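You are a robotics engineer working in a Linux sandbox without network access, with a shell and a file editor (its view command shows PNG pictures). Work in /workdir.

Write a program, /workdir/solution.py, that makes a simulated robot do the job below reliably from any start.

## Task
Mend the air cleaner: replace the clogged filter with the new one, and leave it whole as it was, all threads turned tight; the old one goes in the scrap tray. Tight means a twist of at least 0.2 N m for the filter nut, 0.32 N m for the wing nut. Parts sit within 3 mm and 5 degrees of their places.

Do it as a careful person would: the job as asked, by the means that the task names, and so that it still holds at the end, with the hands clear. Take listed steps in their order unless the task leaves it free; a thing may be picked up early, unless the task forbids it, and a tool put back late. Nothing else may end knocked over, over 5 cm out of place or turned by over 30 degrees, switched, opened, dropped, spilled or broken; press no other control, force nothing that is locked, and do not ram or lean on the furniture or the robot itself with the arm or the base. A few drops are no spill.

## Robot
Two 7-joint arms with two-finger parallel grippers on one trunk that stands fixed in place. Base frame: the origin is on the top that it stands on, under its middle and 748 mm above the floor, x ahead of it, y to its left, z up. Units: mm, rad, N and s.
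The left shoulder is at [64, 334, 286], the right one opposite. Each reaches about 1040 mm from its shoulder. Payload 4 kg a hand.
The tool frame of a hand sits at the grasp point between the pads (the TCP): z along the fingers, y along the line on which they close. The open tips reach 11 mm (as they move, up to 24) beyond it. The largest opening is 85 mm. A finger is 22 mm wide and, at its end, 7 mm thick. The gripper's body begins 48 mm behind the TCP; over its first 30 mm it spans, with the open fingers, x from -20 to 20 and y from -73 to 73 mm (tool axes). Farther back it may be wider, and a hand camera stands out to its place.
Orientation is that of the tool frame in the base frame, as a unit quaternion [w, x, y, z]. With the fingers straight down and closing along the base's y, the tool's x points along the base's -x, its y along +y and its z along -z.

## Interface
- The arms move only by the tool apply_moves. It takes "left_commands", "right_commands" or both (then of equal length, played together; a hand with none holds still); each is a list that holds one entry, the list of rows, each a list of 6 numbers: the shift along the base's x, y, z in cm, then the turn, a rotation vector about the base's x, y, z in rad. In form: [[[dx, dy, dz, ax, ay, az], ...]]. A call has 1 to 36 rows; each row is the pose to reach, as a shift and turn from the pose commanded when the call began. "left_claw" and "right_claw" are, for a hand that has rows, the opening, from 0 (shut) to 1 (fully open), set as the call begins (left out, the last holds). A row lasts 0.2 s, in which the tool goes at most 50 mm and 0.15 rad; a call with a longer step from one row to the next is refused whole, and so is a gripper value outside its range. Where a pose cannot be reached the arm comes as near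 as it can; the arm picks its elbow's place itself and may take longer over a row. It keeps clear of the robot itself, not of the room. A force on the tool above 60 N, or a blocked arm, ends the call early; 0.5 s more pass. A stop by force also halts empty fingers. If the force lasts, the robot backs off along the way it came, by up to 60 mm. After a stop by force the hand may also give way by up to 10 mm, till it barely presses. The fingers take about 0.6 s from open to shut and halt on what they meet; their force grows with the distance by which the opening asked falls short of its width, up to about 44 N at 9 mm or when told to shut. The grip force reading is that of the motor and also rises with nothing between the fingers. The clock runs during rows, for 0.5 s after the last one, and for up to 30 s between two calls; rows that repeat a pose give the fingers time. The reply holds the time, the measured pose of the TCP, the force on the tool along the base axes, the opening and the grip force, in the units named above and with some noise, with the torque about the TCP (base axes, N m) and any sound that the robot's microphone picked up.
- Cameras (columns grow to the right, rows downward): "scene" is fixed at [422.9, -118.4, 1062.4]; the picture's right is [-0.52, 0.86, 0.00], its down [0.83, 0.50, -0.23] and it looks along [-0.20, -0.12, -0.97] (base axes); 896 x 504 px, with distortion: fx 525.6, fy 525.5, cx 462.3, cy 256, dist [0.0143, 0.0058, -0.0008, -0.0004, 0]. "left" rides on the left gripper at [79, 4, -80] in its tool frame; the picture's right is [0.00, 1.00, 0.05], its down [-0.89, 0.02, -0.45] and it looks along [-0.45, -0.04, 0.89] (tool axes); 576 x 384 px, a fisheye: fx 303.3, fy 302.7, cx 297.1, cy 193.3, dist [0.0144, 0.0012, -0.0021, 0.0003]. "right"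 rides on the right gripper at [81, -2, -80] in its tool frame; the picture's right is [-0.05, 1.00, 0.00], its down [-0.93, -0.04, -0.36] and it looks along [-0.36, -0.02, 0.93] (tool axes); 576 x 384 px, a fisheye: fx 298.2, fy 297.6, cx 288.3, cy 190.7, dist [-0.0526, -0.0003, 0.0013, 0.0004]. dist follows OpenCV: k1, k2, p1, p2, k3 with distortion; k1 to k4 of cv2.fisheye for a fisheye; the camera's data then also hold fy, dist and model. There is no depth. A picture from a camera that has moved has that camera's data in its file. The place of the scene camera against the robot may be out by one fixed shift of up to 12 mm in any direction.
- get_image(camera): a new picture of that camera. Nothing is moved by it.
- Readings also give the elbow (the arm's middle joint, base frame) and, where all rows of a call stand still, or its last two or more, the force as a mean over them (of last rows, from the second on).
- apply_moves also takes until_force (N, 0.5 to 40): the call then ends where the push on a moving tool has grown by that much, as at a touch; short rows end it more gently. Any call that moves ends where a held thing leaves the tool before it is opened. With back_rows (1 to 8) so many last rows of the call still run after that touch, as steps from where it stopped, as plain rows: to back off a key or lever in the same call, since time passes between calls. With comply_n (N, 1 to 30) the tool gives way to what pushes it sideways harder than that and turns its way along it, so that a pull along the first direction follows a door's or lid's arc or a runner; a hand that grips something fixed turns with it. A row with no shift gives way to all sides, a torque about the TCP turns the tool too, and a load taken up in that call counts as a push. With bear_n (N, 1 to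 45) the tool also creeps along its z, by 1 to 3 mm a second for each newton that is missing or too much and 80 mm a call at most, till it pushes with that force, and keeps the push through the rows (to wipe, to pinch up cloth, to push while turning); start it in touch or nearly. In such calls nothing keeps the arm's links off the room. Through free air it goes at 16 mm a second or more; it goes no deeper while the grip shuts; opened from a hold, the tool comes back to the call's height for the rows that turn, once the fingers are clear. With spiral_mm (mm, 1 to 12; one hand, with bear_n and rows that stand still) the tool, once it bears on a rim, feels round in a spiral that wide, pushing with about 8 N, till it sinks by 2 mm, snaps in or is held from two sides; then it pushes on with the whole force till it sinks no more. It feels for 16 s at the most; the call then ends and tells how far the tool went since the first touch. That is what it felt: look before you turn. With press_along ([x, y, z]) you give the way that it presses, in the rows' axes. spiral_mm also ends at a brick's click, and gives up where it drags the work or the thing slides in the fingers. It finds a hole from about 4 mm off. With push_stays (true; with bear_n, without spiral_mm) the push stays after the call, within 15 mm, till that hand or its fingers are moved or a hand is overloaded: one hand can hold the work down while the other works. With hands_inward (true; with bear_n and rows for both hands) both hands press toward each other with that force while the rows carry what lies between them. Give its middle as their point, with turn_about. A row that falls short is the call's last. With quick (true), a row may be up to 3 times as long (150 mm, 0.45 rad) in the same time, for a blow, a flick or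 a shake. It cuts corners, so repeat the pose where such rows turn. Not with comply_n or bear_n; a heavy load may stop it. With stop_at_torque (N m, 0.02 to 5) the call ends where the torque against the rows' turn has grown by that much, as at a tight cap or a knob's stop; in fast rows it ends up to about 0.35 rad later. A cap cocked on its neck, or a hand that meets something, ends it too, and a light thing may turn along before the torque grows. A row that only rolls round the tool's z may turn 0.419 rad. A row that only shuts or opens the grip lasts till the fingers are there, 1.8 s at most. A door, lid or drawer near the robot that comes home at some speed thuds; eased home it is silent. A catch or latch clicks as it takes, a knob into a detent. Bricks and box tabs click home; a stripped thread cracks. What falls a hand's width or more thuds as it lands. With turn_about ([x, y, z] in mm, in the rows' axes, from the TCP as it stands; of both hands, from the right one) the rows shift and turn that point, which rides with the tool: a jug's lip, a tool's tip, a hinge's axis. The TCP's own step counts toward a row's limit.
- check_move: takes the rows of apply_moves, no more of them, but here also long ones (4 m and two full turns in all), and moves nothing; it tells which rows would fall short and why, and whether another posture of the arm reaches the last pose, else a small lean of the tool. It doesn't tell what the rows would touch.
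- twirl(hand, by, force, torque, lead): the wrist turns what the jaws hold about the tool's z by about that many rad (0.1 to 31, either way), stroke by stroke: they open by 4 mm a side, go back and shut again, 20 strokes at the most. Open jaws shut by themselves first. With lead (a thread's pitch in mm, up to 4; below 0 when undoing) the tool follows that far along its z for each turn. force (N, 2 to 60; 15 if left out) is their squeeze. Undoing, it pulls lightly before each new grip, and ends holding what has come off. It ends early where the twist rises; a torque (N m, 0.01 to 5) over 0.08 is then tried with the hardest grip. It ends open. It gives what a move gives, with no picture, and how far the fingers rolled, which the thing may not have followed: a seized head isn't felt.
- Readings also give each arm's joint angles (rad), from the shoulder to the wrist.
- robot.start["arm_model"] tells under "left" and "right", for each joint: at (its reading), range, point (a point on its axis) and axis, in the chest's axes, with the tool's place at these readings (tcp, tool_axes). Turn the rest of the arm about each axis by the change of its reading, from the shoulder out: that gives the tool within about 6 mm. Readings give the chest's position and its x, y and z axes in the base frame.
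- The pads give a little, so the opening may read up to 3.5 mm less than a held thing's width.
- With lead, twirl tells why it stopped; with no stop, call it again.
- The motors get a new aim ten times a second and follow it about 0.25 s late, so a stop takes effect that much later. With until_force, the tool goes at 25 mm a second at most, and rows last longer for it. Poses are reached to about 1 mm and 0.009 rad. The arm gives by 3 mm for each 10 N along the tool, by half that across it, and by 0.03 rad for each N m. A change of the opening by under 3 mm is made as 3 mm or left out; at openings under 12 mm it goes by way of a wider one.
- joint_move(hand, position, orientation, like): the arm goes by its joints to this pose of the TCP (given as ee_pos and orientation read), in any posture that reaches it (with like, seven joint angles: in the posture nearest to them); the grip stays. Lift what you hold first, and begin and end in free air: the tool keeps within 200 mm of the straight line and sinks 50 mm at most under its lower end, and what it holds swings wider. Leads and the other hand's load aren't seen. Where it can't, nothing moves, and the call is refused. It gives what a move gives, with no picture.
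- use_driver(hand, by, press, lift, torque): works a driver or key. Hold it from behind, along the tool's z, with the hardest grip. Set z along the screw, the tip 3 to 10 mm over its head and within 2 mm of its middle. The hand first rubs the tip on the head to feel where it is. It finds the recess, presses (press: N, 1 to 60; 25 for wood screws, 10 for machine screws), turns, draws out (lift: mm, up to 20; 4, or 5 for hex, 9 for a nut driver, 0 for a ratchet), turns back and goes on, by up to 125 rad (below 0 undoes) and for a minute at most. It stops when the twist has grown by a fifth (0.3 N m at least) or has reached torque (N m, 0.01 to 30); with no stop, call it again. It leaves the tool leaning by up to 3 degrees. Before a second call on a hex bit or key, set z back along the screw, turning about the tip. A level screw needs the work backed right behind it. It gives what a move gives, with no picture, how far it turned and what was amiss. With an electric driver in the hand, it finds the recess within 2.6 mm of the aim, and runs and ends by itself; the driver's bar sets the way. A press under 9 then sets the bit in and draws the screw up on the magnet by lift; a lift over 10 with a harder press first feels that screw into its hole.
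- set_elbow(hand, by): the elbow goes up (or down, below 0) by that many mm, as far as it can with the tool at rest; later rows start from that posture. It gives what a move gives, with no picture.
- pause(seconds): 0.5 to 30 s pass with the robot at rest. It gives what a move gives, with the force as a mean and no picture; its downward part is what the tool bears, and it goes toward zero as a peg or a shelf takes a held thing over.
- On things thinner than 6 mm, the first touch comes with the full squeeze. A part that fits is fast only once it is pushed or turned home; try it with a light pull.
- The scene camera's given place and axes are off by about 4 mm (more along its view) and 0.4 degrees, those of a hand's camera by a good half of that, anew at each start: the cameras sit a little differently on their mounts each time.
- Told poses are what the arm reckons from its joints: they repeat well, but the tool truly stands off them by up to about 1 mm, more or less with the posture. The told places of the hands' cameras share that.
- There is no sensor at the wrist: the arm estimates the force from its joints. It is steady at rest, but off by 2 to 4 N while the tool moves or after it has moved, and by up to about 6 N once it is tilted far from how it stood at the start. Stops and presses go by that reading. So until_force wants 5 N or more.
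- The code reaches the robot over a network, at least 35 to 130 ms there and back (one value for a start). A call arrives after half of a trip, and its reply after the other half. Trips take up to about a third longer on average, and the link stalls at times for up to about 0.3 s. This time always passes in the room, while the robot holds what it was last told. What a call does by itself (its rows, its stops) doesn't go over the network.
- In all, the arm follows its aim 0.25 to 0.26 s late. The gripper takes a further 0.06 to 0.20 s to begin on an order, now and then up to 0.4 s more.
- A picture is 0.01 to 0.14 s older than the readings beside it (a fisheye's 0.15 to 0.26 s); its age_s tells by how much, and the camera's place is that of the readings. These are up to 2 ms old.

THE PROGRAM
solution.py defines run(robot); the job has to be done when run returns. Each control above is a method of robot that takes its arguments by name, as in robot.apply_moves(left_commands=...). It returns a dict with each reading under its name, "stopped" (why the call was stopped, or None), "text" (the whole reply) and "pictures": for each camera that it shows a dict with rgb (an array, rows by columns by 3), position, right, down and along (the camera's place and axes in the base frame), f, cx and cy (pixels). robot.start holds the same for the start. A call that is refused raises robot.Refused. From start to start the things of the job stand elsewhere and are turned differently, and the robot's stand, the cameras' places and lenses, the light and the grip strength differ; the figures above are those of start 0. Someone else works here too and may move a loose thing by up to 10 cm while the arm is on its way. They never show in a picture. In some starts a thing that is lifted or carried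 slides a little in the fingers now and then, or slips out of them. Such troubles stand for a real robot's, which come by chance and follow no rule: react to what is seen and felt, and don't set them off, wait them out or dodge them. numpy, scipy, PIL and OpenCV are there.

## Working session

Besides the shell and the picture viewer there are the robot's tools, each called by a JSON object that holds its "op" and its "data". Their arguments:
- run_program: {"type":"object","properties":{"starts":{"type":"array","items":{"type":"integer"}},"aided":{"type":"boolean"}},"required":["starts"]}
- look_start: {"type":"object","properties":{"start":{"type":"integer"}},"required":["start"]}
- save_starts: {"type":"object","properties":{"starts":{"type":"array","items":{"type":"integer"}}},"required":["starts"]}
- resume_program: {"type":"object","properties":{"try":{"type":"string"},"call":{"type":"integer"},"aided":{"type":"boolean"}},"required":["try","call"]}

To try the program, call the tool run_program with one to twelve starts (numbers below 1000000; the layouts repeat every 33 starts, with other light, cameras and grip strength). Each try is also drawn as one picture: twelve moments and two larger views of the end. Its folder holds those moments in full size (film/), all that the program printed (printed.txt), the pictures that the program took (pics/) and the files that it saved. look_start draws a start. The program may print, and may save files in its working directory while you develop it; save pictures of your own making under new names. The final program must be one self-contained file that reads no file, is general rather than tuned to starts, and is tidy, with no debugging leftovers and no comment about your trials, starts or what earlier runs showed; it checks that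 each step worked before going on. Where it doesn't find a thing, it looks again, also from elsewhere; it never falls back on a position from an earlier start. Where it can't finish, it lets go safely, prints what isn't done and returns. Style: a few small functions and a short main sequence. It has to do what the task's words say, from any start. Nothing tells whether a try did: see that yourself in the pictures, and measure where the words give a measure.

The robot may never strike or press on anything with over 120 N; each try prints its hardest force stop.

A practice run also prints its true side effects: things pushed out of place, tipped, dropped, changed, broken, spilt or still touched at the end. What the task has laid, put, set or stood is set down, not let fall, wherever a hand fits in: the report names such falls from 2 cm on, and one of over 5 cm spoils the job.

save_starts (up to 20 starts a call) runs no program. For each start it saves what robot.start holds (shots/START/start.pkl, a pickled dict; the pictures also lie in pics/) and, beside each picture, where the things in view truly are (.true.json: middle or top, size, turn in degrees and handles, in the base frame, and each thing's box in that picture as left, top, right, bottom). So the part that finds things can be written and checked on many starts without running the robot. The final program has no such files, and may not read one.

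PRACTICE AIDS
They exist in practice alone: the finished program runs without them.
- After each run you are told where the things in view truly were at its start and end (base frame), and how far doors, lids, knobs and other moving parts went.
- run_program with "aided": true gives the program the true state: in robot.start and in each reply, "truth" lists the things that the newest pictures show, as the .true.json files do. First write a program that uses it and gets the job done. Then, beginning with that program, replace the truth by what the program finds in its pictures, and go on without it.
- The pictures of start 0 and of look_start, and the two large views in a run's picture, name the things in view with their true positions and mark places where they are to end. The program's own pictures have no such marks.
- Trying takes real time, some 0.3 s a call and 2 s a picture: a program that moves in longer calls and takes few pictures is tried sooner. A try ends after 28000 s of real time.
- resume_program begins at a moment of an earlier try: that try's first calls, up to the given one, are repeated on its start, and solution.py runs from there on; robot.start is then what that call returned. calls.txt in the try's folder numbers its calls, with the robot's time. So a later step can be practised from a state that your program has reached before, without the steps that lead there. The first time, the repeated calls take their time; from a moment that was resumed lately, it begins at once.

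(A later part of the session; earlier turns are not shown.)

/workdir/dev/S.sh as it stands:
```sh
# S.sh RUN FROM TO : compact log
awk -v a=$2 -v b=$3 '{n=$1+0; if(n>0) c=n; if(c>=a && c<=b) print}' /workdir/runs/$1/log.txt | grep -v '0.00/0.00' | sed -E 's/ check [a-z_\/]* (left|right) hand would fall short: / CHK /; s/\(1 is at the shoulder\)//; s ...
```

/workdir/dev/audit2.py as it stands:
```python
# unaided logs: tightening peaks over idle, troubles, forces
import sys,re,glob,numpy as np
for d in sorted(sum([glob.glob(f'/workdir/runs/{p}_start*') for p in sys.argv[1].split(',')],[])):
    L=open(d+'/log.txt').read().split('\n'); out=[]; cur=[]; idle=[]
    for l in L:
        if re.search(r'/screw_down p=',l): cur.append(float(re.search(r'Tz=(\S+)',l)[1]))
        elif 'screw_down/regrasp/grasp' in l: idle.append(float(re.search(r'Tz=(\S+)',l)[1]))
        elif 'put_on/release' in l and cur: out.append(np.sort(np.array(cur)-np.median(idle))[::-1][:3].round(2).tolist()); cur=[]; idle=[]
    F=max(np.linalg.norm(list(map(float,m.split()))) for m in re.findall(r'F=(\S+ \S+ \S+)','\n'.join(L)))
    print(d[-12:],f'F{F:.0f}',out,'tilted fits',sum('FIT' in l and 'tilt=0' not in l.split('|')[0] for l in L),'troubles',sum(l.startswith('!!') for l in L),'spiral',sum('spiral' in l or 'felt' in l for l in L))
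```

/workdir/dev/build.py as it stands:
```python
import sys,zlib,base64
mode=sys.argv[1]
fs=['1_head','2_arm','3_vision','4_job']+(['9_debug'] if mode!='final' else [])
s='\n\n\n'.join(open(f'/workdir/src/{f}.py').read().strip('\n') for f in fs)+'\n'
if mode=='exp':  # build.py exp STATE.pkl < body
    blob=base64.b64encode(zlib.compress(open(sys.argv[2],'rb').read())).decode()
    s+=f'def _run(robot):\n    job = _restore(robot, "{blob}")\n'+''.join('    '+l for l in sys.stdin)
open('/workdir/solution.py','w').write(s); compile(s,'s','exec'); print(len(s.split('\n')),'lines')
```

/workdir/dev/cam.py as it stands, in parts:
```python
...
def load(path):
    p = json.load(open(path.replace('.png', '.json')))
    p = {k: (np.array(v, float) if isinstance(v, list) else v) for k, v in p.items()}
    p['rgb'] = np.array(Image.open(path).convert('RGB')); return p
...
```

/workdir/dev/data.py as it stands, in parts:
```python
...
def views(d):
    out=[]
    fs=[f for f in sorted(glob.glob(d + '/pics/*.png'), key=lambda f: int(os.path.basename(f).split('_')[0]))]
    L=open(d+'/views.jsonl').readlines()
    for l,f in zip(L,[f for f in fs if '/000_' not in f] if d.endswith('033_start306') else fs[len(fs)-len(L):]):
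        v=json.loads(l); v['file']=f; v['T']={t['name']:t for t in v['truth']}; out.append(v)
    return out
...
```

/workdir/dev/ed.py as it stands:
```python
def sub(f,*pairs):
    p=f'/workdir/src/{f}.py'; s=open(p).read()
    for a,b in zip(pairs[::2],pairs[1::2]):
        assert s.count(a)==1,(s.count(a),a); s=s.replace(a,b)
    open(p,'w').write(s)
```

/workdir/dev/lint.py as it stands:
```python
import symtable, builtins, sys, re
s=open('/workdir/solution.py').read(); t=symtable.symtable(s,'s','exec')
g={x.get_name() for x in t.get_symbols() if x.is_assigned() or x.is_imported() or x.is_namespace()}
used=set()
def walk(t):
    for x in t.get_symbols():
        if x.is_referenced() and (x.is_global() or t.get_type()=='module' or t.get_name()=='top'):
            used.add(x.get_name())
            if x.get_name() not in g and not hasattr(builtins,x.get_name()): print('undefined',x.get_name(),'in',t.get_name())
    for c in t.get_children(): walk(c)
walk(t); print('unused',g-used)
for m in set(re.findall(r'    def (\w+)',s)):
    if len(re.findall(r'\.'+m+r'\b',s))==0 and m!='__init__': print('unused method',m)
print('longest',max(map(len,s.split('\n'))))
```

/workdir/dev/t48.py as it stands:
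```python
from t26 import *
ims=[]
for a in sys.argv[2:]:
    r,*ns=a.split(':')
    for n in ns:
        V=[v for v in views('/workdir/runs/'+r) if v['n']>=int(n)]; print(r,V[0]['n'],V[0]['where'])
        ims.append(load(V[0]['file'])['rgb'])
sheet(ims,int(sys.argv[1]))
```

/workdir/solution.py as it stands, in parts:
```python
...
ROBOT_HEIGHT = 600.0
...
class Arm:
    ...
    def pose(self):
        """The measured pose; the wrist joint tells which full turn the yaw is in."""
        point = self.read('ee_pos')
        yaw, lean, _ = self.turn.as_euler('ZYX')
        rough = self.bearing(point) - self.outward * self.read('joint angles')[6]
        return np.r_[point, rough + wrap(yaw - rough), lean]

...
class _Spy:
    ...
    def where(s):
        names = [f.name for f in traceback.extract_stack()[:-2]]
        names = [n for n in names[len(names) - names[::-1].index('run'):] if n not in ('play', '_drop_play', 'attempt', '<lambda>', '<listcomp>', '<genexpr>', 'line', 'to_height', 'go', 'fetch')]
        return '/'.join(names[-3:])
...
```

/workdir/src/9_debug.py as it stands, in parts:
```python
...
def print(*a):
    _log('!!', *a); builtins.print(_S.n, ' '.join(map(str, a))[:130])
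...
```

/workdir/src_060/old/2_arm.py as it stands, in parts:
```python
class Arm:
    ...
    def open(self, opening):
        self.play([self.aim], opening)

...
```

View /workdir/runs/063_start523/film.png

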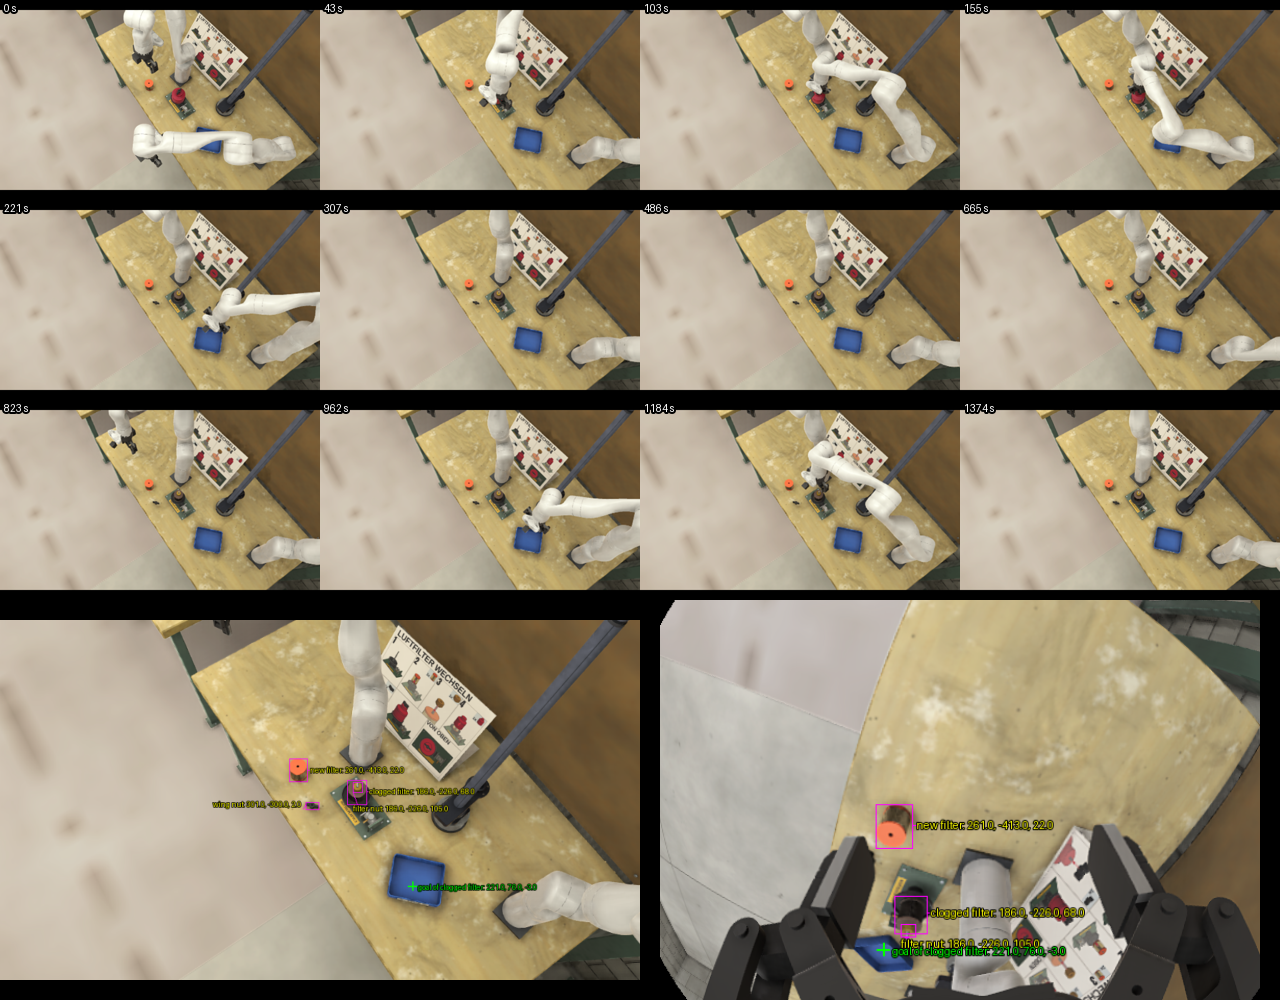

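```bash
cd /workdir; bash dev/S.sh 061_start492 684 950 150 | sed 's/ head pan.*//; s/ q=.*//' | grep -v 'overlook' | head -60; echo; bash dev/S.sh 061_start501 212 435 150 | sed 's/ head pan.*//; s/ q=.*//' | grep -v 'overlook' | head -24; python - <<'E'
import json
for r,a,b in (('492',684,800),('501',212,240)):
  for l in open(f'runs/061_start{r}/views.jsonl'):
    v=json.loads(l)
    if a<v['n']<b: print(v['n'],v['cam'][0],v['where'][:8],[round(x) for x in v['ee_pos']],end='; ')
  print()
E
```

```text
684 1390 l put_on/lower_onto_stud/travel p=188.1 -50.1 176.5 y=0.14 w=56.0
!! put_on: TEST DROP wing nut
692 FIT wing nut x2 0.45/0.26 at 204 -366 17 yaw=165 tilt=90 21s | err=7.0 -301.0 11.9 yaw=8.0 tilt=90
692 FIT wing nut x2 0.23/0.23 at 149 -64 139 yaw=150 tilt=47 1s | err=-48.3 0.6 133.7 yaw=8.0 tilt=90
700 FIT wing nut x2 0.40/0.26 at -31 -168 13 yaw=115 tilt=90 19s | err=-228.0 -103.0 7.9 yaw=8.0 tilt=90
700 FIT wing nut x2 0.22/0.22 at 155 -67 144 yaw=40 tilt=-45 1s | err=-41.8 -2.4 138.9 yaw=8.0 tilt=90
708 FIT wing nut x2 0.41/0.33 at 99 -172 13 yaw=125 tilt=90 13s | err=-98.4 -107.4 7.9 yaw=8.0 tilt=90
708 FIT wing nut x2 0.26/0.26 at 149 -63 136 yaw=211 tilt=32 1s | err=-47.6 2.4 130.7 yaw=8.0 tilt=90
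716 FIT wing nut x2 0.49/0.29 at 168 -384 0 yaw=311 tilt=90 19s | err=-28.9 -319.3 -4.8 yaw=8.0 tilt=90
716 FIT wing nut x2 0.27/0.27 at 156 -66 141 yaw=120 tilt=37 1s | err=-41.0 -0.8 135.6 yaw=8.0 tilt=90
726 FIT wing nut x2 0.29/0.20 at 362 -66 0 yaw=167 tilt=90 18s | err=164.8 -0.9 -4.8 yaw=8.0 tilt=90
726 FIT wing nut x2 0.18/0.18 at 157 -64 149 yaw=277 tilt=-32 1s | err=-39.6 0.8 143.9 yaw=8.0 tilt=90
734 FIT wing nut x2 0.24/0.16 at 221 -18 0 yaw=344 tilt=90 10s | err=23.8 46.9 -4.8 yaw=8.0 tilt=90
744 FIT wing nut x2 0.39/0.31 at 93 75 13 yaw=125 tilt=90 14s | err=-103.8 140.2 7.9 yaw=8.0 tilt=90
754 FIT wing nut x2 0.35/0.21 at 257 -277 0 yaw=22 tilt=90 32s | err=59.6 -212.1 -4.8 yaw=8.0 tilt=90
762 FIT wing nut x2 0.39/0.25 at 235 -284 0 yaw=209 tilt=90 24s | err=37.6 -219.0 -4.8 yaw=8.0 tilt=90
772 FIT wing nut x2 0.42/0.11 at -61 381 0 yaw=125 tilt=90 21s | err=-257.9 445.6 -4.8 yaw=8.0 tilt=90
780 FIT wing nut x2 0.35/0.07 at 99 388 13 yaw=300 tilt=90 12s | err=-97.8 453.0 7.9 yaw=8.0 tilt=90
782 1691 l pick/approach/travel p=150.1 -4.7 198.7 y=-0.75 w=84.7
783 1694 l pick/approach/travel p=98.2 -173.1 136.2 y=-0.96 w=85.1
784 1698 l pick/approach/touch p=98.0 -173.2 73.9 y=-0.96 w=85.1
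785 1699 l approach/look_closely/look p=98.0 -173.0 73.6 y=-0.96 w=84.7
786 FIT wing nut x1 0.26/0.18 at 100 -171 0 yaw=188 tilt=90 1s | err=-97.0 -106.0 -4.8 yaw=8.0 tilt=90
794 FIT wing nut x2 0.40/0.24 at -17 -224 13 yaw=117 tilt=90 19s | err=-214.4 -159.0 7.9 yaw=8.0 tilt=90
794 FIT wing nut x2 0.21/0.21 at 154 -71 143 yaw=192 tilt=48 1s | err=-42.6 -6.2 138.0 yaw=8.0 tilt=90
802 FIT wing nut x2 0.32/0.24 at 214 -316 1 yaw=150 tilt=0 18s | err=16.6 -250.6 -3.6 yaw=8.0 tilt=90
810 FIT wing nut x2 0.33/0.25 at 124 11 0 yaw=97 tilt=90 11s | err=-73.4 76.5 -4.8 yaw=8.0 tilt=90
818 FIT wing nut x2 0.36/0.35 at 226 -48 0 yaw=21 tilt=90 23s | err=29.0 17.0 -4.8 yaw=8.0 tilt=90
828 FIT wing nut x2 0.13/0.20 at 218 -61 13 yaw=214 tilt=90 19s | err=21.2 4.1 7.9 yaw=8.0 tilt=90
828 FIT wing nut x2 0.22/0.22 at 148 -63 147 yaw=78 tilt=42 1s | err=-49.3 2.0 141.9 yaw=8.0 tilt=90
836 FIT wing nut x2 0.15/0.17 at 202 14 1 yaw=6 tilt=180 16s | err=5.4 78.6 -3.6 yaw=8.0 tilt=90
844 joint_move {'hand': 'left', 'position': [258.91518984661263, 580.6646110807947, 380.0], 'orientation': [5.5136483084885744e-17, 0.9004471023526769
848 FIT wing nut x2 0.37/0.29 at 93 76 13 yaw=125 tilt=90 5s | err=-104.4 140.9 7.9 yaw=8.0 tilt=90
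852 joint_move {'hand': 'right', 'position': [258.91518984661263, -580.6646110807947, 380.0], 'orientation': [5.5136483084885744e-17, 0.90044710235267
860 FIT wing nut x2 0.42/0.21 at 163 -388 0 yaw=44 tilt=90 18s | err=-33.8 -322.6 -4.8 yaw=8.0 tilt=90
868 FIT wing nut x2 0.42/0.23 at 265 -354 17 yaw=47 tilt=90 12s | err=67.9 -288.9 11.9 yaw=8.0 tilt=90
878 FIT wing nut x2 0.42/0.11 at -60 383 0 yaw=125 tilt=90 12s | err=-256.9 447.6 -4.8 yaw=8.0 tilt=90
886 FIT wing nut x2 0.32/0.04 at 71 392 13 yaw=122 tilt=90 4s | err=-126.4 456.9 7.9 yaw=8.0 tilt=90
888 1977 l approach/park/travel p=199.7 700.3 399.7 y=1.20 w=84.7
890 1985 r pick/approach/travel p=275.6 -115.7 199.9 y=-1.20 w=85.1
891 1989 r pick/approach/travel p=234.5 -44.2 173.0 y=0.37 l=0.60 w=84.7
892 1995 r pick/approach/touch p=234.8 -44.0 61.6 y=0.37 l=0.60 w=85.1
893 1996 r approach/look_closely/look p=234.6 -44.2 61.4 y=0.37 l=0.60 w=84.7
894 FIT wing nut x1 0.15/0.19 at 218 -60 13 yaw=290 tilt=90 2s | err=21.2 5.4 7.9 yaw=8.0 tilt=90
902 FIT wing nut x2 0.45/0.30 at -15 -217 13 yaw=125 tilt=90 39s | err=-212.2 -152.0 7.9 yaw=8.0 tilt=90
902 FIT wing nut x2 0.25/0.25 at 157 -70 144 yaw=198 tilt=46 1s | err=-40.0 -5.4 138.9 yaw=8.0 tilt=90
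910 FIT wing nut x2 0.39/0.23 at -27 -195 13 yaw=294 tilt=90 36s | err=-224.0 -130.0 7.9 yaw=8.0 tilt=90
910 FIT wing nut x2 0.21/0.21 at 155 -65 145 yaw=43 tilt=-45 1s | err=-42.4 0.0 140.2 yaw=8.0 tilt=90
918 FIT wing nut x2 0.38/0.28 at 97 -204 13 yaw=294 tilt=90 27s | err=-100.3 -138.9 7.9 yaw=8.0 tilt=90
918 FIT wing nut x2 0.28/0.28 at 154 -70 137 yaw=21 tilt=-32 1s | err=-43.2 -4.6 131.9 yaw=8.0 tilt=90
926 FIT wing nut x2 0.38/0.30 at 127 32 13 yaw=59 tilt=90 46s | err=-70.0 97.4 7.9 yaw=8.0 tilt=90
926 FIT wing nut x2 0.22/0.22 at 157 -68 142 yaw=314 tilt=-27 1s | err=-39.6 -2.6 137.0 yaw=8.0 tilt=90
934 FIT wing nut x2 0.29/0.19 at 361 -68 0 yaw=166 tilt=90 32s | err=164.3 -3.4 -4.8 yaw=8.0 tilt=90
934 FIT wing nut x2 0.20/0.20 at 155 -66 147 yaw=271 tilt=-36 1s | err=-42.0 -1.0 142.3 yaw=8.0 tilt=90
942 FIT wing nut x2 0.32/0.18 at -26 64 13 yaw=125 tilt=90 19s | err=-223.1 129.2 7.9 yaw=8.0 tilt=90

213 412 l stow/set_down/travel p=156.0 -91.1 235.9 y=-0.05 w=59.2
DROP 213 clogged filter 156 -91 236 -0 0
214 413 l stow/set_down/travel p=192.8 -79.4 236.2 y=-0.15 w=84.9
!! scrap: TEST DROP clogged filter
232 FIT clogged filter x2 0.49/0.32 at 20 142 23 yaw=229 tilt=90 10s | err=-144.4 231.0 -122.2 yaw=-74.0 tilt=66
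232 FIT clogged filter x2 0.38/0.38 at 151 -85 102 yaw=6 tilt=30 3s | err=-12.6 4.0 -43.0 yaw=-74.0 tilt=66
240 FIT clogged filter x2 0.35/0.26 at 41 -135 23 yaw=300 tilt=90 10s | err=-122.8 -46.4 -122.2 yaw=-74.0 tilt=66
240 FIT clogged filter x2 0.32/0.32 at 155 -90 90 yaw=328 tilt=32 3s | err=-9.0 -1.2 -54.5 yaw=-74.0 tilt=66
248 FIT clogged filter x2 0.53/0.42 at 383 -108 23 yaw=185 tilt=90 8s | err=218.8 -18.8 -122.2 yaw=-74.0 tilt=66
248 FIT clogged filter x2 0.25/0.25 at 145 -78 76 yaw=212 tilt=13 2s | err=-18.6 10.8 -68.5 yaw=-74.0 tilt=66
256 FIT clogged filter x2 0.36/0.28 at 130 13 23 yaw=231 tilt=90 13s | err=-34.0 101.8 -122.2 yaw=-74.0 tilt=66
256 FIT clogged filter x2 0.23/0.23 at 141 -94 132 yaw=142 tilt=35 3s | err=-23.0 -5.2 -13.0 yaw=-74.0 tilt=66
264 FIT clogged filter x2 0.49/0.38 at 381 -61 23 yaw=186 tilt=90 11s | err=216.6 27.9 -122.2 yaw=-74.0 tilt=66
264 FIT clogged filter x2 0.27/0.27 at 137 -85 139 yaw=90 tilt=33 2s | err=-27.0 3.6 -5.5 yaw=-74.0 tilt=66
272 FIT clogged filter x2 0.44/0.27 at -47 85 23 yaw=124 tilt=90 9s | err=-211.2 173.6 -122.2 yaw=-74.0 tilt=66
282 FIT clogged filter x2 0.38/0.27 at 387 -32 23 yaw=184 tilt=90 9s | err=222.5 56.7 -122.2 yaw=-74.0 tilt=66
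292 FIT clogged filter x2 0.45/0.30 at 257 -332 23 yaw=26 tilt=90 8s | err=93.0 -243.0 -122.2 yaw=-74.0 tilt=66
300 FIT clogged filter x2 0.43/0.24 at 392 -314 23 yaw=26 tilt=90 9s | err=227.6 -225.0 -122.2 yaw=-74.0 tilt=66
310 FIT clogged filter x2 0.35/0.14 at 270 249 23 yaw=184 tilt=90 7s | err=106.4 337.6 -122.2 yaw=-74.0 tilt=66
318 FIT clogged filter x2 0.39/0.18 at 269 250 23 yaw=163 tilt=90 8s | err=105.1 338.8 -122.2 yaw=-74.0 tilt=66
320 642 l pick/approach/travel p=347.6 -62.8 215.3 y=-2.84 l=0.56 w=84.9
321 645 l pick/approach/travel p=348.1 -110.5 85.9 y=-3.06 l=0.60 w=84.9
322 646 l pick/approach/touch p=348.1 -110.9 79.0 y=-3.06 l=0.60 w=84.9
323 647 l approach/look_closely/look p=348.2 -110.9 79.3 y=-3.06 l=0.60 w=84.9
688 l look_rou [229, -95, 239]; 692 l look_rou [229, -5, 239]; 696 l look_rou [200, -46, 239]; 700 l look_rou [201, 42, 239]; 704 l look_rou [340, -45, 239]; 708 l look_rou [340, 44, 238]; 712 l look_rou [186, -257, 239]; 716 l look_rou [200, -236, 239]; 722 r look_rou [379, -325, 263]; 726 r look_rou [362, -228, 264]; 730 r look_rou [200, 234, 239]; 734 r look_rou [185, 257, 239]; 738 r look_rou [326, 207, 240]; 744 l look_rou [380, 323, 239]; 750 r look_rou [205, -615, 239]; 754 r look_rou [253, -585, 239]; 758 r look_rou [340, -605, 239]; 762 r look_rou [339, -515, 239]; 768 l look_rou [253, 585, 239]; 772 l look_rou [206, 614, 239]; 776 l look_rou [340, 515, 239]; 780 l look_rou [340, 605, 263]; 786 l approach [98, -173, 74]; 790 l look_rou [228, -95, 238]; 794 l look_rou [229, -5, 239]; 798 l look_rou [200, -45, 239]; 
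220 r look_rou [372, -401, 255]; 224 r look_rou [378, -300, 255]; 228 r look_rou [266, -85, 255]; 232 r look_rou [233, -35, 255]; 236 r look_rou [201, -43, 255]; 
```

```bash
cd /workdir/dev; python t48.py 3 061_start492:688:692:704:708:894 061_start501:228
```

```text
061_start492 688 look_round/overlook/look
061_start492 692 look_round/overlook/look
061_start492 704 look_round/overlook/look
061_start492 708 look_round/overlook/look
061_start492 894 approach/look_closely/look
061_start501 228 look_round/overlook/look
```

View /workdir/pics/z.png

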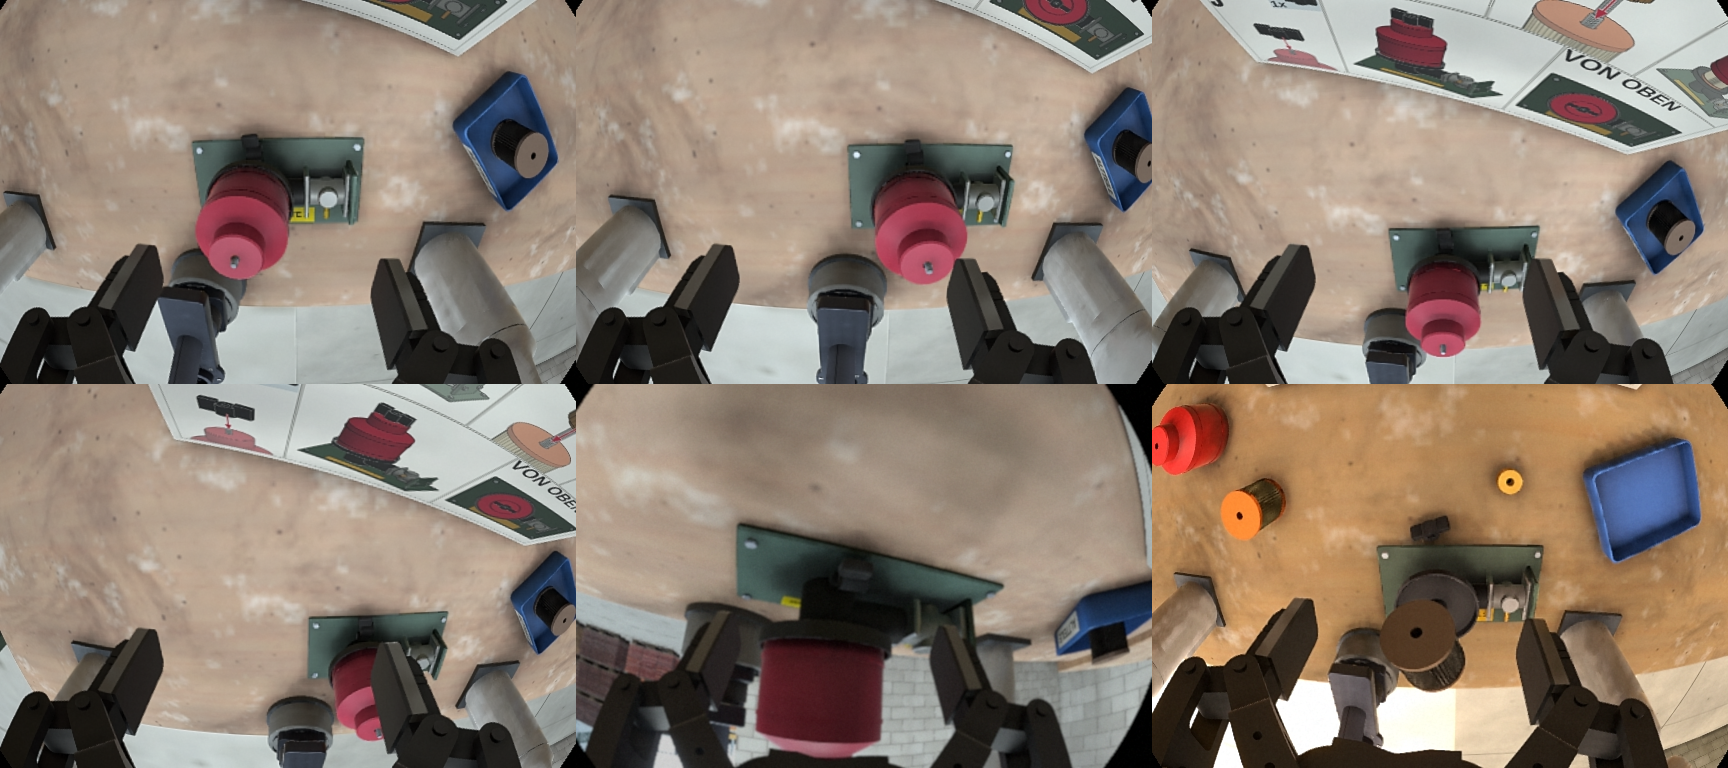

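```bash
cd /workdir; for a in "046_start406 226 262" "054_start433 246 285" "062_start519 222 266"; do set -- $a; echo "# $1"; bash dev/S.sh $1 $2 $3 130 | sed 's/ head pan.*//; s/ q=.*//' | grep -v 'overlook\|align\|look p' | head -16; done; python dev/audit2.py 063 | tail -15
```

```text
# 046_start406
226 431 l scrap/pick/grasp p=270.1 121.0 56.8 y=-0.98 w=51.3
228 433 l scrap/set_down/travel p=271.1 80.8 137.1 y=-1.01 w=0.0
229 434 l scrap/set_down/travel p=271.0 80.6 137.4 y=-1.01 w=79.2
!! scrap: the clogged filter slipped out of the hand
245 FIT clogged filter x2 0.83/0.83 at 255 101 24 yaw=0 tilt=0 8s 
247 461 l pick/approach/travel p=255.1 101.5 101.4 y=0.74 w=85.3
248 462 l pick/approach/touch p=255.0 101.5 101.9 y=0.74 w=85.3
250 FIT clogged filter x1 0.65/0.65 at 254 100 24 yaw=0 tilt=0 0s 
253 468 l scrap/pick/touch p=254.2 99.7 56.5 y=0.73 w=79.2
254 470 l scrap/pick/grasp p=254.3 99.6 56.6 y=0.73 w=52.5
256 475 l scrap/set_down/travel p=281.7 -181.3 104.1 y=-1.16 w=52.5
257 478 l scrap/set_down/touch p=282.5 -182.1 60.5 y=-1.16 w=52.5 TOUCH
258 479 l scrap/set_down/release p=281.5 -181.3 60.4 y=-1.16 w=79.2
259 481 l scrap/set_down/release p=282.1 -181.9 106.4 y=-1.16 w=79.2
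261 FIT clogged filter x1 0.86/1.19 at 283 -183 28 yaw=0 tilt=0 0s 
# 054_start433
246 492 l scrap/pick/grasp p=239.3 -15.1 60.4 y=-1.10 w=53.2
248 494 l scrap/set_down/travel p=202.9 -56.5 96.6 y=-1.15 w=0.0
249 496 l scrap/set_down/travel p=202.8 -56.7 96.7 y=-1.15 w=80.5
!! scrap: the clogged filter slipped out of the hand
265 FIT clogged filter x2 0.80/0.80 at 223 -32 27 yaw=0 tilt=0 10s 
265 FIT clogged filter x2 0.34/0.30 at 144 153 71 yaw=88 tilt=39 2s 
267 524 l pick/approach/travel p=222.3 -32.7 105.0 y=-0.75 w=85.2
268 525 l pick/approach/touch p=222.1 -32.8 105.3 y=-0.75 w=85.2
270 FIT clogged filter x1 0.84/0.84 at 222 -31 27 yaw=0 tilt=0 0s 
273 532 l scrap/pick/touch p=222.5 -31.2 60.0 y=-0.75 w=80.5
274 533 l scrap/pick/grasp p=222.5 -31.1 60.2 y=-0.75 w=53.2
276 537 l scrap/set_down/travel p=105.3 -167.2 107.5 y=-1.28 w=53.2
277 540 l scrap/set_down/touch p=105.7 -168.0 64.5 y=-1.28 w=53.2 TOUCH
278 542 l scrap/set_down/release p=105.7 -168.1 64.4 y=-1.28 w=79.5
279 543 l scrap/set_down/release p=105.8 -167.5 109.4 y=-1.28 w=79.5
281 FIT clogged filter x1 0.84/1.23 at 105 -168 31 yaw=0 tilt=0 0s 
# 062_start519
222 437 l scrap/pick/grasp p=209.2 -48.6 50.9 y=-1.59 l=0.21 w=51.7
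224 440 l scrap/set_down/travel p=209.1 -47.7 77.5 y=-0.62 l=0.20 w=0.0
225 441 l scrap/set_down/travel p=209.0 -47.7 77.5 y=-0.62 l=0.20 w=79.2
!! scrap: the clogged filter slipped out of the hand
241 FIT clogged filter x2 0.75/0.75 at 207 -39 18 yaw=0 tilt=0 14s 
241 FIT clogged filter x2 0.28/0.21 at 206 198 66 yaw=180 tilt=37 2s 
243 481 l pick/approach/travel p=206.7 -41.7 95.4 y=-1.59 l=0.21 w=85.2
244 482 l pick/approach/touch p=206.7 -41.7 95.2 y=-1.59 l=0.20 w=85.2
246 FIT clogged filter x1 0.76/0.76 at 206 -40 18 yaw=0 tilt=0 1s 
249 488 l scrap/pick/touch p=206.6 -43.4 50.3 y=-1.59 l=0.20 w=70.4
250 490 l scrap/pick/grasp p=206.7 -43.4 51.0 y=-1.59 l=0.20 w=51.2
252 499 l scrap/set_down/travel p=307.4 412.8 119.3 y=0.37 l=0.19 w=51.2
253 501 l scrap/set_down/travel p=231.0 526.7 118.8 y=0.85 l=0.20 w=51.2
254 506 l scrap/set_down/touch p=231.5 526.0 55.1 y=0.85 l=0.20 w=51.2 TOUCH
255 507 l scrap/set_down/release p=231.5 526.0 55.1 y=0.85 l=0.20 w=77.2
256 508 l scrap/set_down/release p=237.5 532.8 99.6 y=0.85 l=0.20 w=77.2
063_start522 F11 [[0.85, 0.84, 0.69], [1.0, 0.81, 0.55]] tilted fits 0 troubles 1 spiral 0
063_start523 F13 [] tilted fits 51 troubles 19 spiral 0
063_start524 F14 [[0.49, 0.47, 0.42], [0.96, 0.84, 0.83]] tilted fits 1 troubles 0 spiral 0
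063_start525 F15 [[0.74, 0.66, 0.48], [0.94, 0.52, 0.48]] tilted fits 0 troubles 1 spiral 0
063_start526 F10 [[0.81, 0.63, 0.59], [0.82, 0.77, 0.63]] tilted fits 1 troubles 0 spiral 0
063_start527 F13 [[0.77, 0.51, 0.47], [0.98, 0.74, 0.62]] tilted fits 0 troubles 0 spiral 0
063_start528 F12 [[0.88, 0.73, 0.7], [1.11, 0.7, 0.64]] tilted fits 1 troubles 0 spiral 0
063_start529 F13 [[0.73, 0.65, 0.63], [0.84, 0.54, 0.54]] tilted fits 0 troubles 0 spiral 0
063_start530 F13 [[0.88, 0.82, 0.75], [0.97, 0.63, 0.55]] tilted fits 0 troubles 0 spiral 0
063_start531 F13 [[1.12, 0.91, 0.72], [0.82, 0.77, 0.74]] tilted fits 0 troubles 1 spiral 0
063_start532 F11 [[0.77, 0.67, 0.6], [0.75, 0.66, 0.53]] tilted fits 0 troubles 0 spiral 0
063_start533 F10 [[0.61, 0.54, 0.49], [1.13, 1.12, 0.22]] tilted fits 1 troubles 0 spiral 0
```

```bash
cd /workdir/dev; python - <<'E'
from ed import sub
sub('4_job',
'''    """The least z at which the hand and its load clear everything round a pose; after trouble, by more."""
''','''    """The least z at which the hand and its load are well clear of everything round a pose."""
    sag = 20 if job.failures and arm.load is job.cover else 0  # after a fall it may be held askew
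''',
'''    below = np.where((beside < 25) & (tops < ROBOT_HEIGHT), tops + 20 * bool(arm.load and job.failures), job.bench)
    return pose[2] + (below.max(1, initial=job.bench + 15) + 12 - heights[:, 0]).max()''',
'''    below = np.where((beside < 25) & (tops < ROBOT_HEIGHT), tops + sag, job.bench).max(1, initial=job.bench + 15)
    return pose[2] + (below + 12 - heights[:, 0]).max()''')
E
cd ..; python dev/build.py final; python dev/lint.py; cp solution.py final_064.py; cp -r src src_064
```

```text
1216 lines
unused {'run'}
longest 120
```

{"op": "run_program", "data": {"starts": [534,535,536,537,538,539,540,541,542,543,544,545]}}

```text
start 534: the program ran to its end; ended at 883 s after 447 calls; force stops 0; side effects: none; picture: runs/064_start534/film.png
truly, at the start (base frame, mm): new filter middle [244.0, 138.0, 25.0], turned -133.0 degrees; filter cover middle [138.0, -96.0, 94.0], turned -84.0 degrees; wing nut middle [138.0, -96.0, 155.0], turned -84.0 degrees; cleaner scrap top [301.0, -349.0, -4.0], turned -59.0 degrees; leaflet middle [512.0, -82.0, 131.0], turned -85.0 degrees; scrap tray middle [301.0, -349.0, 9.0], turned -59.0 degrees
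truly, at the end (base frame, mm): filter cover middle [138.0, -96.0, 94.0], turned -62.0 degrees; wing nut middle [138.0, -96.0, 155.0], turned -112.0 degrees; clogged filter middle [300.0, -350.0, 28.0], turned 158.0 degrees; cleaner scrap top [301.0, -349.0, -4.0], turned -59.0 degrees

start 535: the program ran to its end; ended at 950 s after 474 calls; force stops 0; side effects: none; picture: runs/064_start535/film.png
truly, at the start (base frame, mm): new filter middle [260.0, 57.0, 23.0], turned 34.0 degrees; filter cover middle [139.0, 106.0, 86.0], turned -95.0 degrees; wing nut middle [139.0, 106.0, 141.0], turned 8.0 degrees; cleaner scrap top [242.0, -79.0, -2.0], turned -95.0 degrees; leaflet middle [477.0, 154.0, 125.0], turned -97.0 degrees; scrap tray middle [242.0, -79.0, 12.0], turned -95.0 degrees
truly, at the end (base frame, mm): new filter middle [138.0, 107.0, 70.0], turned -17.0 degrees; filter cover middle [139.0, 107.0, 86.0], turned -95.0 degrees; filter nut middle [139.0, 106.0, 106.0], turned -74.0 degrees; wing nut middle [139.0, 106.0, 141.0], turned -50.0 degrees; clogged filter middle [238.0, -79.0, 27.0], turned -41.0 degrees; cleaner scrap top [242.0, -79.0, -2.0], turned -95.0 degrees

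start 536: the program ran to its end; ended at 1000 s after 493 calls; force stops 0; side effects: none; picture: runs/064_start536/film.png
truly, at the start (base frame, mm): new filter middle [119.0, 229.0, 32.0], turned 70.0 degrees; filter cover middle [149.0, 120.0, 102.0], turned -94.0 degrees; wing nut middle [149.0, 120.0, 165.0], turned -127.0 degrees; cleaner scrap top [90.0, -156.0, 4.0], turned -90.0 degrees; leaflet middle [442.0, -17.0, 132.0], turned -91.0 degrees
truly, at the end (base frame, mm): new filter middle [149.0, 120.0, 84.0], turned 89.0 degrees; filter cover middle [149.0, 121.0, 102.0], turned -95.0 degrees; filter nut middle [149.0, 120.0, 125.0], turned -114.0 degrees; wing nut middle [149.0, 120.0, 163.0], turned -64.0 degrees; clogged filter middle [87.0, -156.0, 36.0], turned -53.0 degrees; cleaner scrap top [90.0, -157.0, 4.0], turned -90.0 degrees
put_on: the fingers did not get the wing nut

start 537: the program ran to its end; ended at 1070 s after 547 calls; force stops 0; side effects: none; picture: runs/064_start537/film.png
truly, at the start (base frame, mm): new filter middle [308.0, -555.0, 22.0], turned 14.0 degrees; filter cover middle [208.0, -257.0, 82.0], turned 85.0 degrees; wing nut middle [208.0, -257.0, 136.0], turned 85.0 degrees; cleaner scrap top [152.0, 67.0, -2.0], turned 86.0 degrees
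truly, at the end (base frame, mm): filter cover middle [209.0, -257.0, 82.0], turned 86.0 degrees; wing nut middle [208.0, -257.0, 136.0], turned 135.0 degrees; clogged filter middle [151.0, 67.0, 26.0], turned 49.0 degrees; cleaner scrap top [152.0, 67.0, -2.0], turned 86.0 degrees

start 538: the program ran to its end; ended at 858 s after 433 calls; force stops 0; side effects: none; picture: runs/064_start538/film.png
truly, at the start (base frame, mm): new filter middle [257.0, 236.0, 24.0], turned -46.0 degrees; filter cover middle [149.0, 67.0, 86.0], turned -84.0 degrees; wing nut middle [149.0, 67.0, 141.0], turned 79.0 degrees; cleaner scrap top [282.0, -182.0, -1.0], turned -56.0 degrees; leaflet middle [454.0, 193.0, 134.0], turned -102.0 degrees; scrap tray middle [282.0, -182.0, 12.0], turned -56.0 degrees
truly, at the end (base frame, mm): new filter middle [149.0, 67.0, 70.0], turned -117.0 degrees; filter cover middle [149.0, 67.0, 86.0], turned -85.0 degrees; filter nut middle [149.0, 67.0, 106.0], turned 24.0 degrees; wing nut middle [149.0, 67.0, 140.0], turned -27.0 degrees; clogged filter middle [282.0, -182.0, 28.0], turned 40.0 degrees

start 539: the program ran to its end; ended at 938 s after 535 calls; force stops 0; side effects: none; picture: runs/064_start539/film.png
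truly, at the start (base frame, mm): new filter middle [65.0, -205.0, 28.0], turned -153.0 degrees; filter cover middle [179.0, -138.0, 93.0], turned 93.0 degrees; wing nut middle [179.0, -138.0, 151.0], turned 93.0 degrees; cleaner scrap top [134.0, 109.0, 2.0], turned 104.0 degrees
truly, at the end (base frame, mm): filter cover middle [179.0, -138.0, 93.0], turned 99.0 degrees; wing nut middle [179.0, -138.0, 151.0], turned -150.0 degrees; clogged filter middle [134.0, 110.0, 32.0], turned 66.0 degrees
put_on: the left arm has no way to where it has to go
put_on: the left arm has no way to where it has to go

start 540: the program ran to its end; ended at 888 s after 454 calls; force stops 0; side effects: none; picture: runs/064_start540/film.png
truly, at the start (base frame, mm): new filter middle [271.0, -296.0, 19.0], turned -105.0 degrees; filter cover middle [175.0, -137.0, 79.0], turned 95.0 degrees; wing nut middle [175.0, -137.0, 135.0], turned 76.0 degrees; cleaner scrap top [160.0, 86.0, -5.0], turned 94.0 degrees
truly, at the end (base frame, mm): filter cover middle [174.0, -138.0, 79.0], turned -170.0 degrees; wing nut middle [175.0, -137.0, 133.0], turned 165.0 degrees; clogged filter middle [157.0, 86.0, 23.0], turned 64.0 degrees
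put_aside: the filter cover slipped out of the hand

start 541: the program ran to its end; ended at 1122 s after 539 calls; force stops 0; side effects: none; picture: runs/064_start541/film.png
truly, at the start (base frame, mm): new filter middle [160.0, -202.0, 25.0], turned 81.0 degrees; filter cover middle [165.0, 140.0, 89.0], turned 86.0 degrees; wing nut middle [165.0, 140.0, 145.0], turned 122.0 degrees; cleaner scrap top [262.0, 389.0, 1.0], turned 61.0 degrees; scrap tray middle [262.0, 389.0, 15.0], turned 61.0 degrees
truly, at the end (base frame, mm): filter cover middle [166.0, 140.0, 89.0], turned 84.0 degrees; wing nut middle [165.0, 140.0, 144.0], turned -162.0 degrees; clogged filter middle [260.0, 392.0, 30.0], turned -58.0 degrees
put_aside: the wing nut slipped out of the hand
put_aside: the filter nut slipped out of the hand
put_on: the new filter is not down on its seat

start 542: the program ran to its end; ended at 1015 s after 492 calls; force stops 0; side effects: none; picture: runs/064_start542/film.png
truly, at the start (base frame, mm): new filter middle [200.0, 264.0, 25.0], turned -14.0 degrees; filter cover middle [146.0, 132.0, 88.0], turned -86.0 degrees; wing nut middle [146.0, 132.0, 144.0], turned -86.0 degrees; cleaner scrap top [172.0, -117.0, -1.0], turned -58.0 degrees; leaflet middle [435.0, 158.0, 128.0], turned -96.0 degrees; scrap tray middle [172.0, -117.0, 12.0], turned -58.0 degrees
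truly, at the end (base frame, mm): new filter middle [147.0, 133.0, 72.0], turned -114.0 degrees; filter cover middle [146.0, 132.0, 88.0], turned -86.0 degrees; filter nut middle [146.0, 132.0, 109.0], turned -68.0 degrees; wing nut middle [146.0, 132.0, 144.0], turned -57.0 degrees; clogged filter middle [170.0, -118.0, 28.0], turned -62.0 degrees

start 543: the program ran to its end; ended at 1011 s after 514 calls; force stops 0; side effects: none; picture: runs/064_start543/film.png
truly, at the start (base frame, mm): new filter middle [104.0, 94.0, 26.0], turned 52.0 degrees; filter cover middle [152.0, -53.0, 90.0], turned -86.0 degrees; wing nut middle [152.0, -53.0, 146.0], turned 64.0 degrees; cleaner scrap top [307.0, -319.0, 1.0], turned -102.0 degrees; leaflet middle [464.0, 48.0, 139.0], turned -84.0 degrees; scrap tray middle [307.0, -319.0, 15.0], turned -102.0 degrees
truly, at the end (base frame, mm): filter cover middle [152.0, -54.0, 90.0], turned -86.0 degrees; wing nut middle [152.0, -53.0, 145.0], turned 46.0 degrees; clogged filter middle [305.0, -319.0, 30.0], turned -76.0 degrees; cleaner scrap top [307.0, -319.0, 1.0], turned -102.0 degrees

start 544: the program ran to its end; ended at 2592 s after 1768 calls; force stops 0; side effects: cleaner cover on the floor; picture: runs/064_start544/film.png
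truly, at the start (base frame, mm): new filter middle [202.0, 10.0, 29.0], turned 179.0 degrees; filter cover middle [205.0, 305.0, 99.0], turned 96.0 degrees; wing nut middle [205.0, 305.0, 160.0], turned 3.0 degrees; cleaner scrap top [158.0, 614.0, 1.0], turned 124.0 degrees
truly, at the end (base frame, mm): new filter middle [205.0, 305.0, 80.0], turned 111.0 degrees; filter cover middle [853.0, -179.0, -696.0], turned -141.0 degrees; filter nut middle [205.0, 305.0, 121.0], turned -46.0 degrees; wing nut middle [134.0, 120.0, 8.0], turned 82.0 degrees; clogged filter middle [156.0, 615.0, 33.0], turned -42.0 degrees; scrap tray middle [158.0, 615.0, 15.0], turned 124.0 degrees
put_aside: the filter nut slipped out of the hand
scrap: the clogged filter slipped out of the hand
put_on: the filter nut slipped out of the hand
put_on: the filter nut slipped out of the hand
put_on: the right arm stopped: stopped in row 26 (right hand): the arm was blocked (upper arm on something outside); the commanded pose is now the measured one
put_on: the filter nut slipped out of the hand
put_on: the filter nut slipped out of the hand
put_on: the filter nut slipped out of the hand
put_on: the filter cover slipped out of the hand
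put_on: the filter cover was not found
put_on: the filter cover was not found
put_on: the filter cover was not found
put_on: the filter cover was not found
put_on: the filter cover was not found
put_on: the filter cover was not found
put_on: the filter cover was not found
put_on: the filter cover was not found
put_on: the filter cover was not found
put_on: the filter cover was not found
put_on: the filter cover was not found
Not done: put on the filter cover
Not done: put on the wing nut

start 545: the program ran to its end; ended at 975 s after 503 calls; force stops 0; side effects: none; picture: runs/064_start545/film.png
truly, at the start (base frame, mm): new filter middle [220.0, 385.0, 28.0], turned 139.0 degrees; filter cover middle [121.0, 164.0, 91.0], turned -85.0 degrees; wing nut middle [121.0, 164.0, 147.0], turned -85.0 degrees; cleaner scrap top [139.0, -148.0, 3.0], turned -83.0 degrees; leaflet middle [428.0, 75.0, 122.0], turned -102.0 degrees; scrap tray middle [139.0, -148.0, 16.0], turned -83.0 degrees
truly, at the end (base frame, mm): new filter middle [121.0, 164.0, 75.0], turned 60.0 degrees; filter cover middle [121.0, 165.0, 91.0], turned -85.0 degrees; filter nut middle [121.0, 164.0, 112.0], turned -43.0 degrees; wing nut middle [121.0, 164.0, 147.0], turned 2.0 degrees; clogged filter middle [138.0, -147.0, 32.0], turned -55.0 degrees
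```

View /workdir/runs/064_start544/film.png

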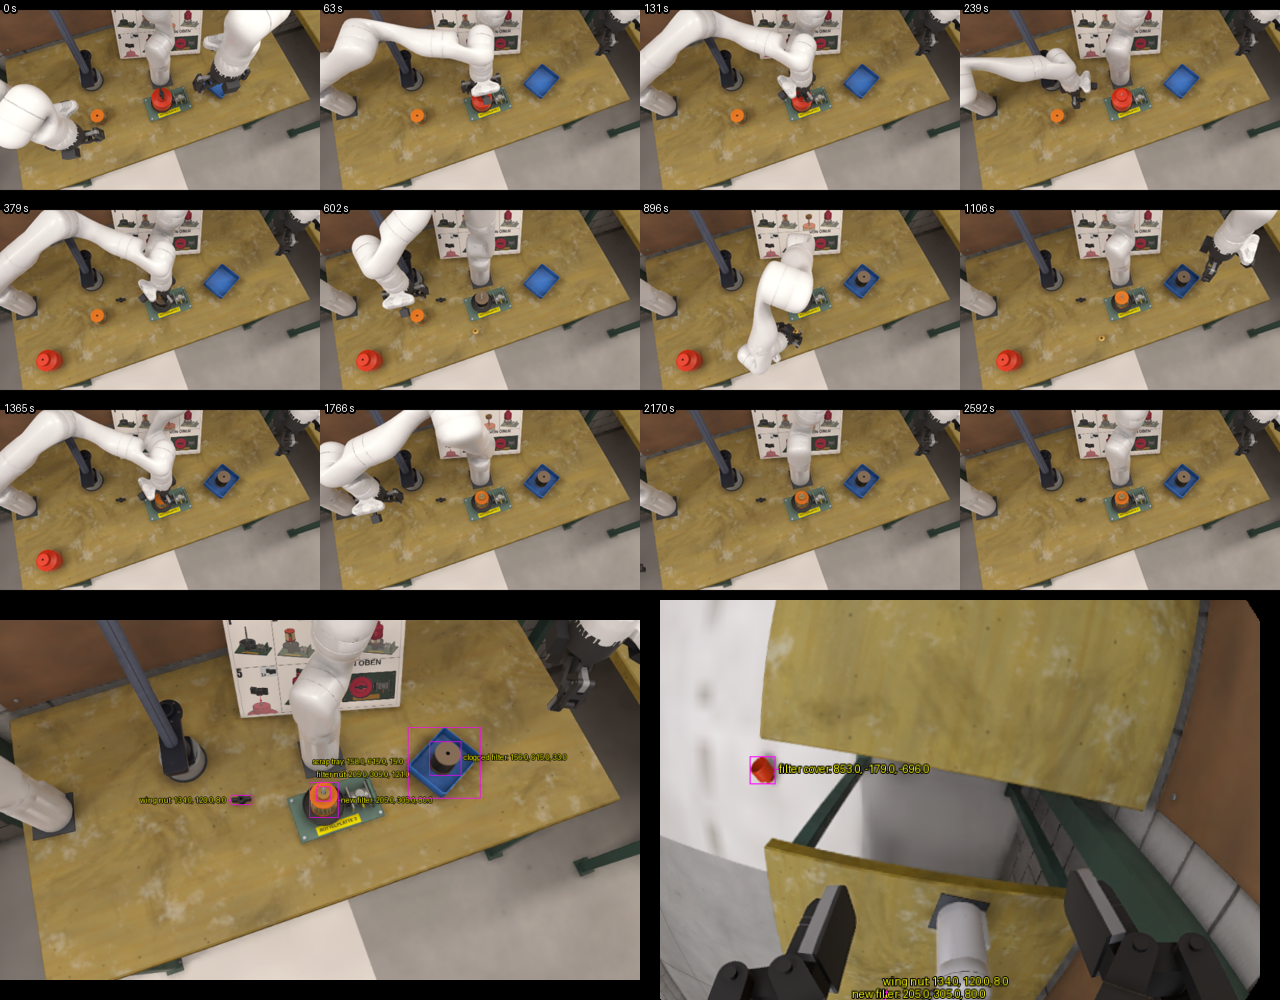

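```bash
cd /workdir/runs/064_start544; ls; head -5 calls.txt; grep -v "check_move$\|get_image$\|apply_moves$" calls.txt | cut -c1-200 | head -70; ls pics | wc -l; ls pics | head -8; grep -l "something outside" ../*/printed.txt ../*/log.txt
```

```text
calls.txt
film
film.png
pics
printed.txt
solution.py
1 0.2 s check_move
2 5.4 s apply_moves
3 6.2 s apply_moves
4 6.3 s get_image
5 6.7 s check_move
523 1106.3 s joint_move
1458 2265.7 s joint_move
644
000_left.json
000_left.png
000_right.json
000_right.png
000_scene.json
000_scene.png
005_left.json
005_left.png
../024_start135/printed.txt
../064_start544/printed.txt
../024_start135/log.txt
```

```bash
cd /workdir/runs/064_start544; python - <<'E'
import json,glob,numpy as np
T={int(l.split()[0]):float(l.split()[1]) for l in open('calls.txt')}
fs=sorted(glob.glob('pics/*.json'),key=lambda f:int(f.split('/')[1].split('_')[0]))
for f in fs:
    n=int(f.split('/')[1].split('_')[0])
    if 100<n<760:
        j=json.load(open(f)); p=np.array(j['position']); a=np.array(j['along'])
        print(f[5:-5][:5],int(T.get(n,0)),*p.round().astype(int),end=' | ')
E
```

```text
147_r 277 149 199 150 | 165_r 320 422 -198 230 | 234_r 457 409 205 343 | 241_l 464 464 326 344 | 245_l 490 310 612 345 | 249_l 493 286 662 345 | 268_l 569 306 615 345 | 272_l 572 284 668 345 | 276_l 592 443 225 344 | 280_l 600 462 373 344 | 285_l 624 409 159 345 | 289_l 627 464 327 345 | 294_l 650 447 236 345 | 298_l 652 464 333 345 | 303_l 680 337 594 345 | 307_l 684 289 624 345 | 312_l 704 424 524 345 | 316_l 707 425 613 344 | 320_l 726 285 -36 345 | 325_l 729 286 52 345 | 329_l 748 424 -36 345 | 333_l 756 424 54 345 | 338_l 766 270 -247 346 | 342_l 775 284 -227 345 | 349_r 788 461 -326 352 | 353_r 794 444 -228 342 | 357_r 809 286 -616 343 | 361_r 813 334 -586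 342 | 366_r 818 421 -606 351 | 370_r 822 420 -516 350 | 386_r 860 305 193 194 | 394_l 872 336 68 196 | 407_l 898 175 698 201 | 411_l 910 305 615 345 | 415_l 914 285 669 345 | 423_r 928 237 86 196 | 445_r 965 396 275 152 | 452_l 983 404 152 92 | 464_l 1000 290 186 169 | 469_l 1006 170 29 92 | 485_l 1034 357 92 346 | 490_l 1040 402 149 345 | 498_r 1062 289 166 151 | 506_l 1075 323 42 92 | 520_l 1092 290 170 168 | 525_l 1114 158 23 92 | 541_l 1140 201 112 166 | 550_r 1160 282 234 150 | 562_r 1178 397 148 343 | 566_r 1186 386 216 343 | 571_r 1203 391 241 152 | 581_l 1217 379 60 92 | 592_l 1237 300 131 170 | 600_r 1254 266 108 177 | 612_r 1272 311 90 174 | 617_r 1282 187 138 92 | 627_l 1297 250 -63 93 | 632_l 1301 288 -82 93 | 644_l 1325 310 135 166 | 653_r 1333 208 100 152 | 664_r 1351 420 150 343 | 668_r 1351 404 208 343 | 673_r 1360 283 220 151 | 685_r 1391 421 182 343 | 689_r 1402 393 213 342 | 694_r 1421 270 216 151 | 705_r 1455 421 181 343 | 709_r 1467 393 213 342 | 714_r 1480 392 217 151 | 
```

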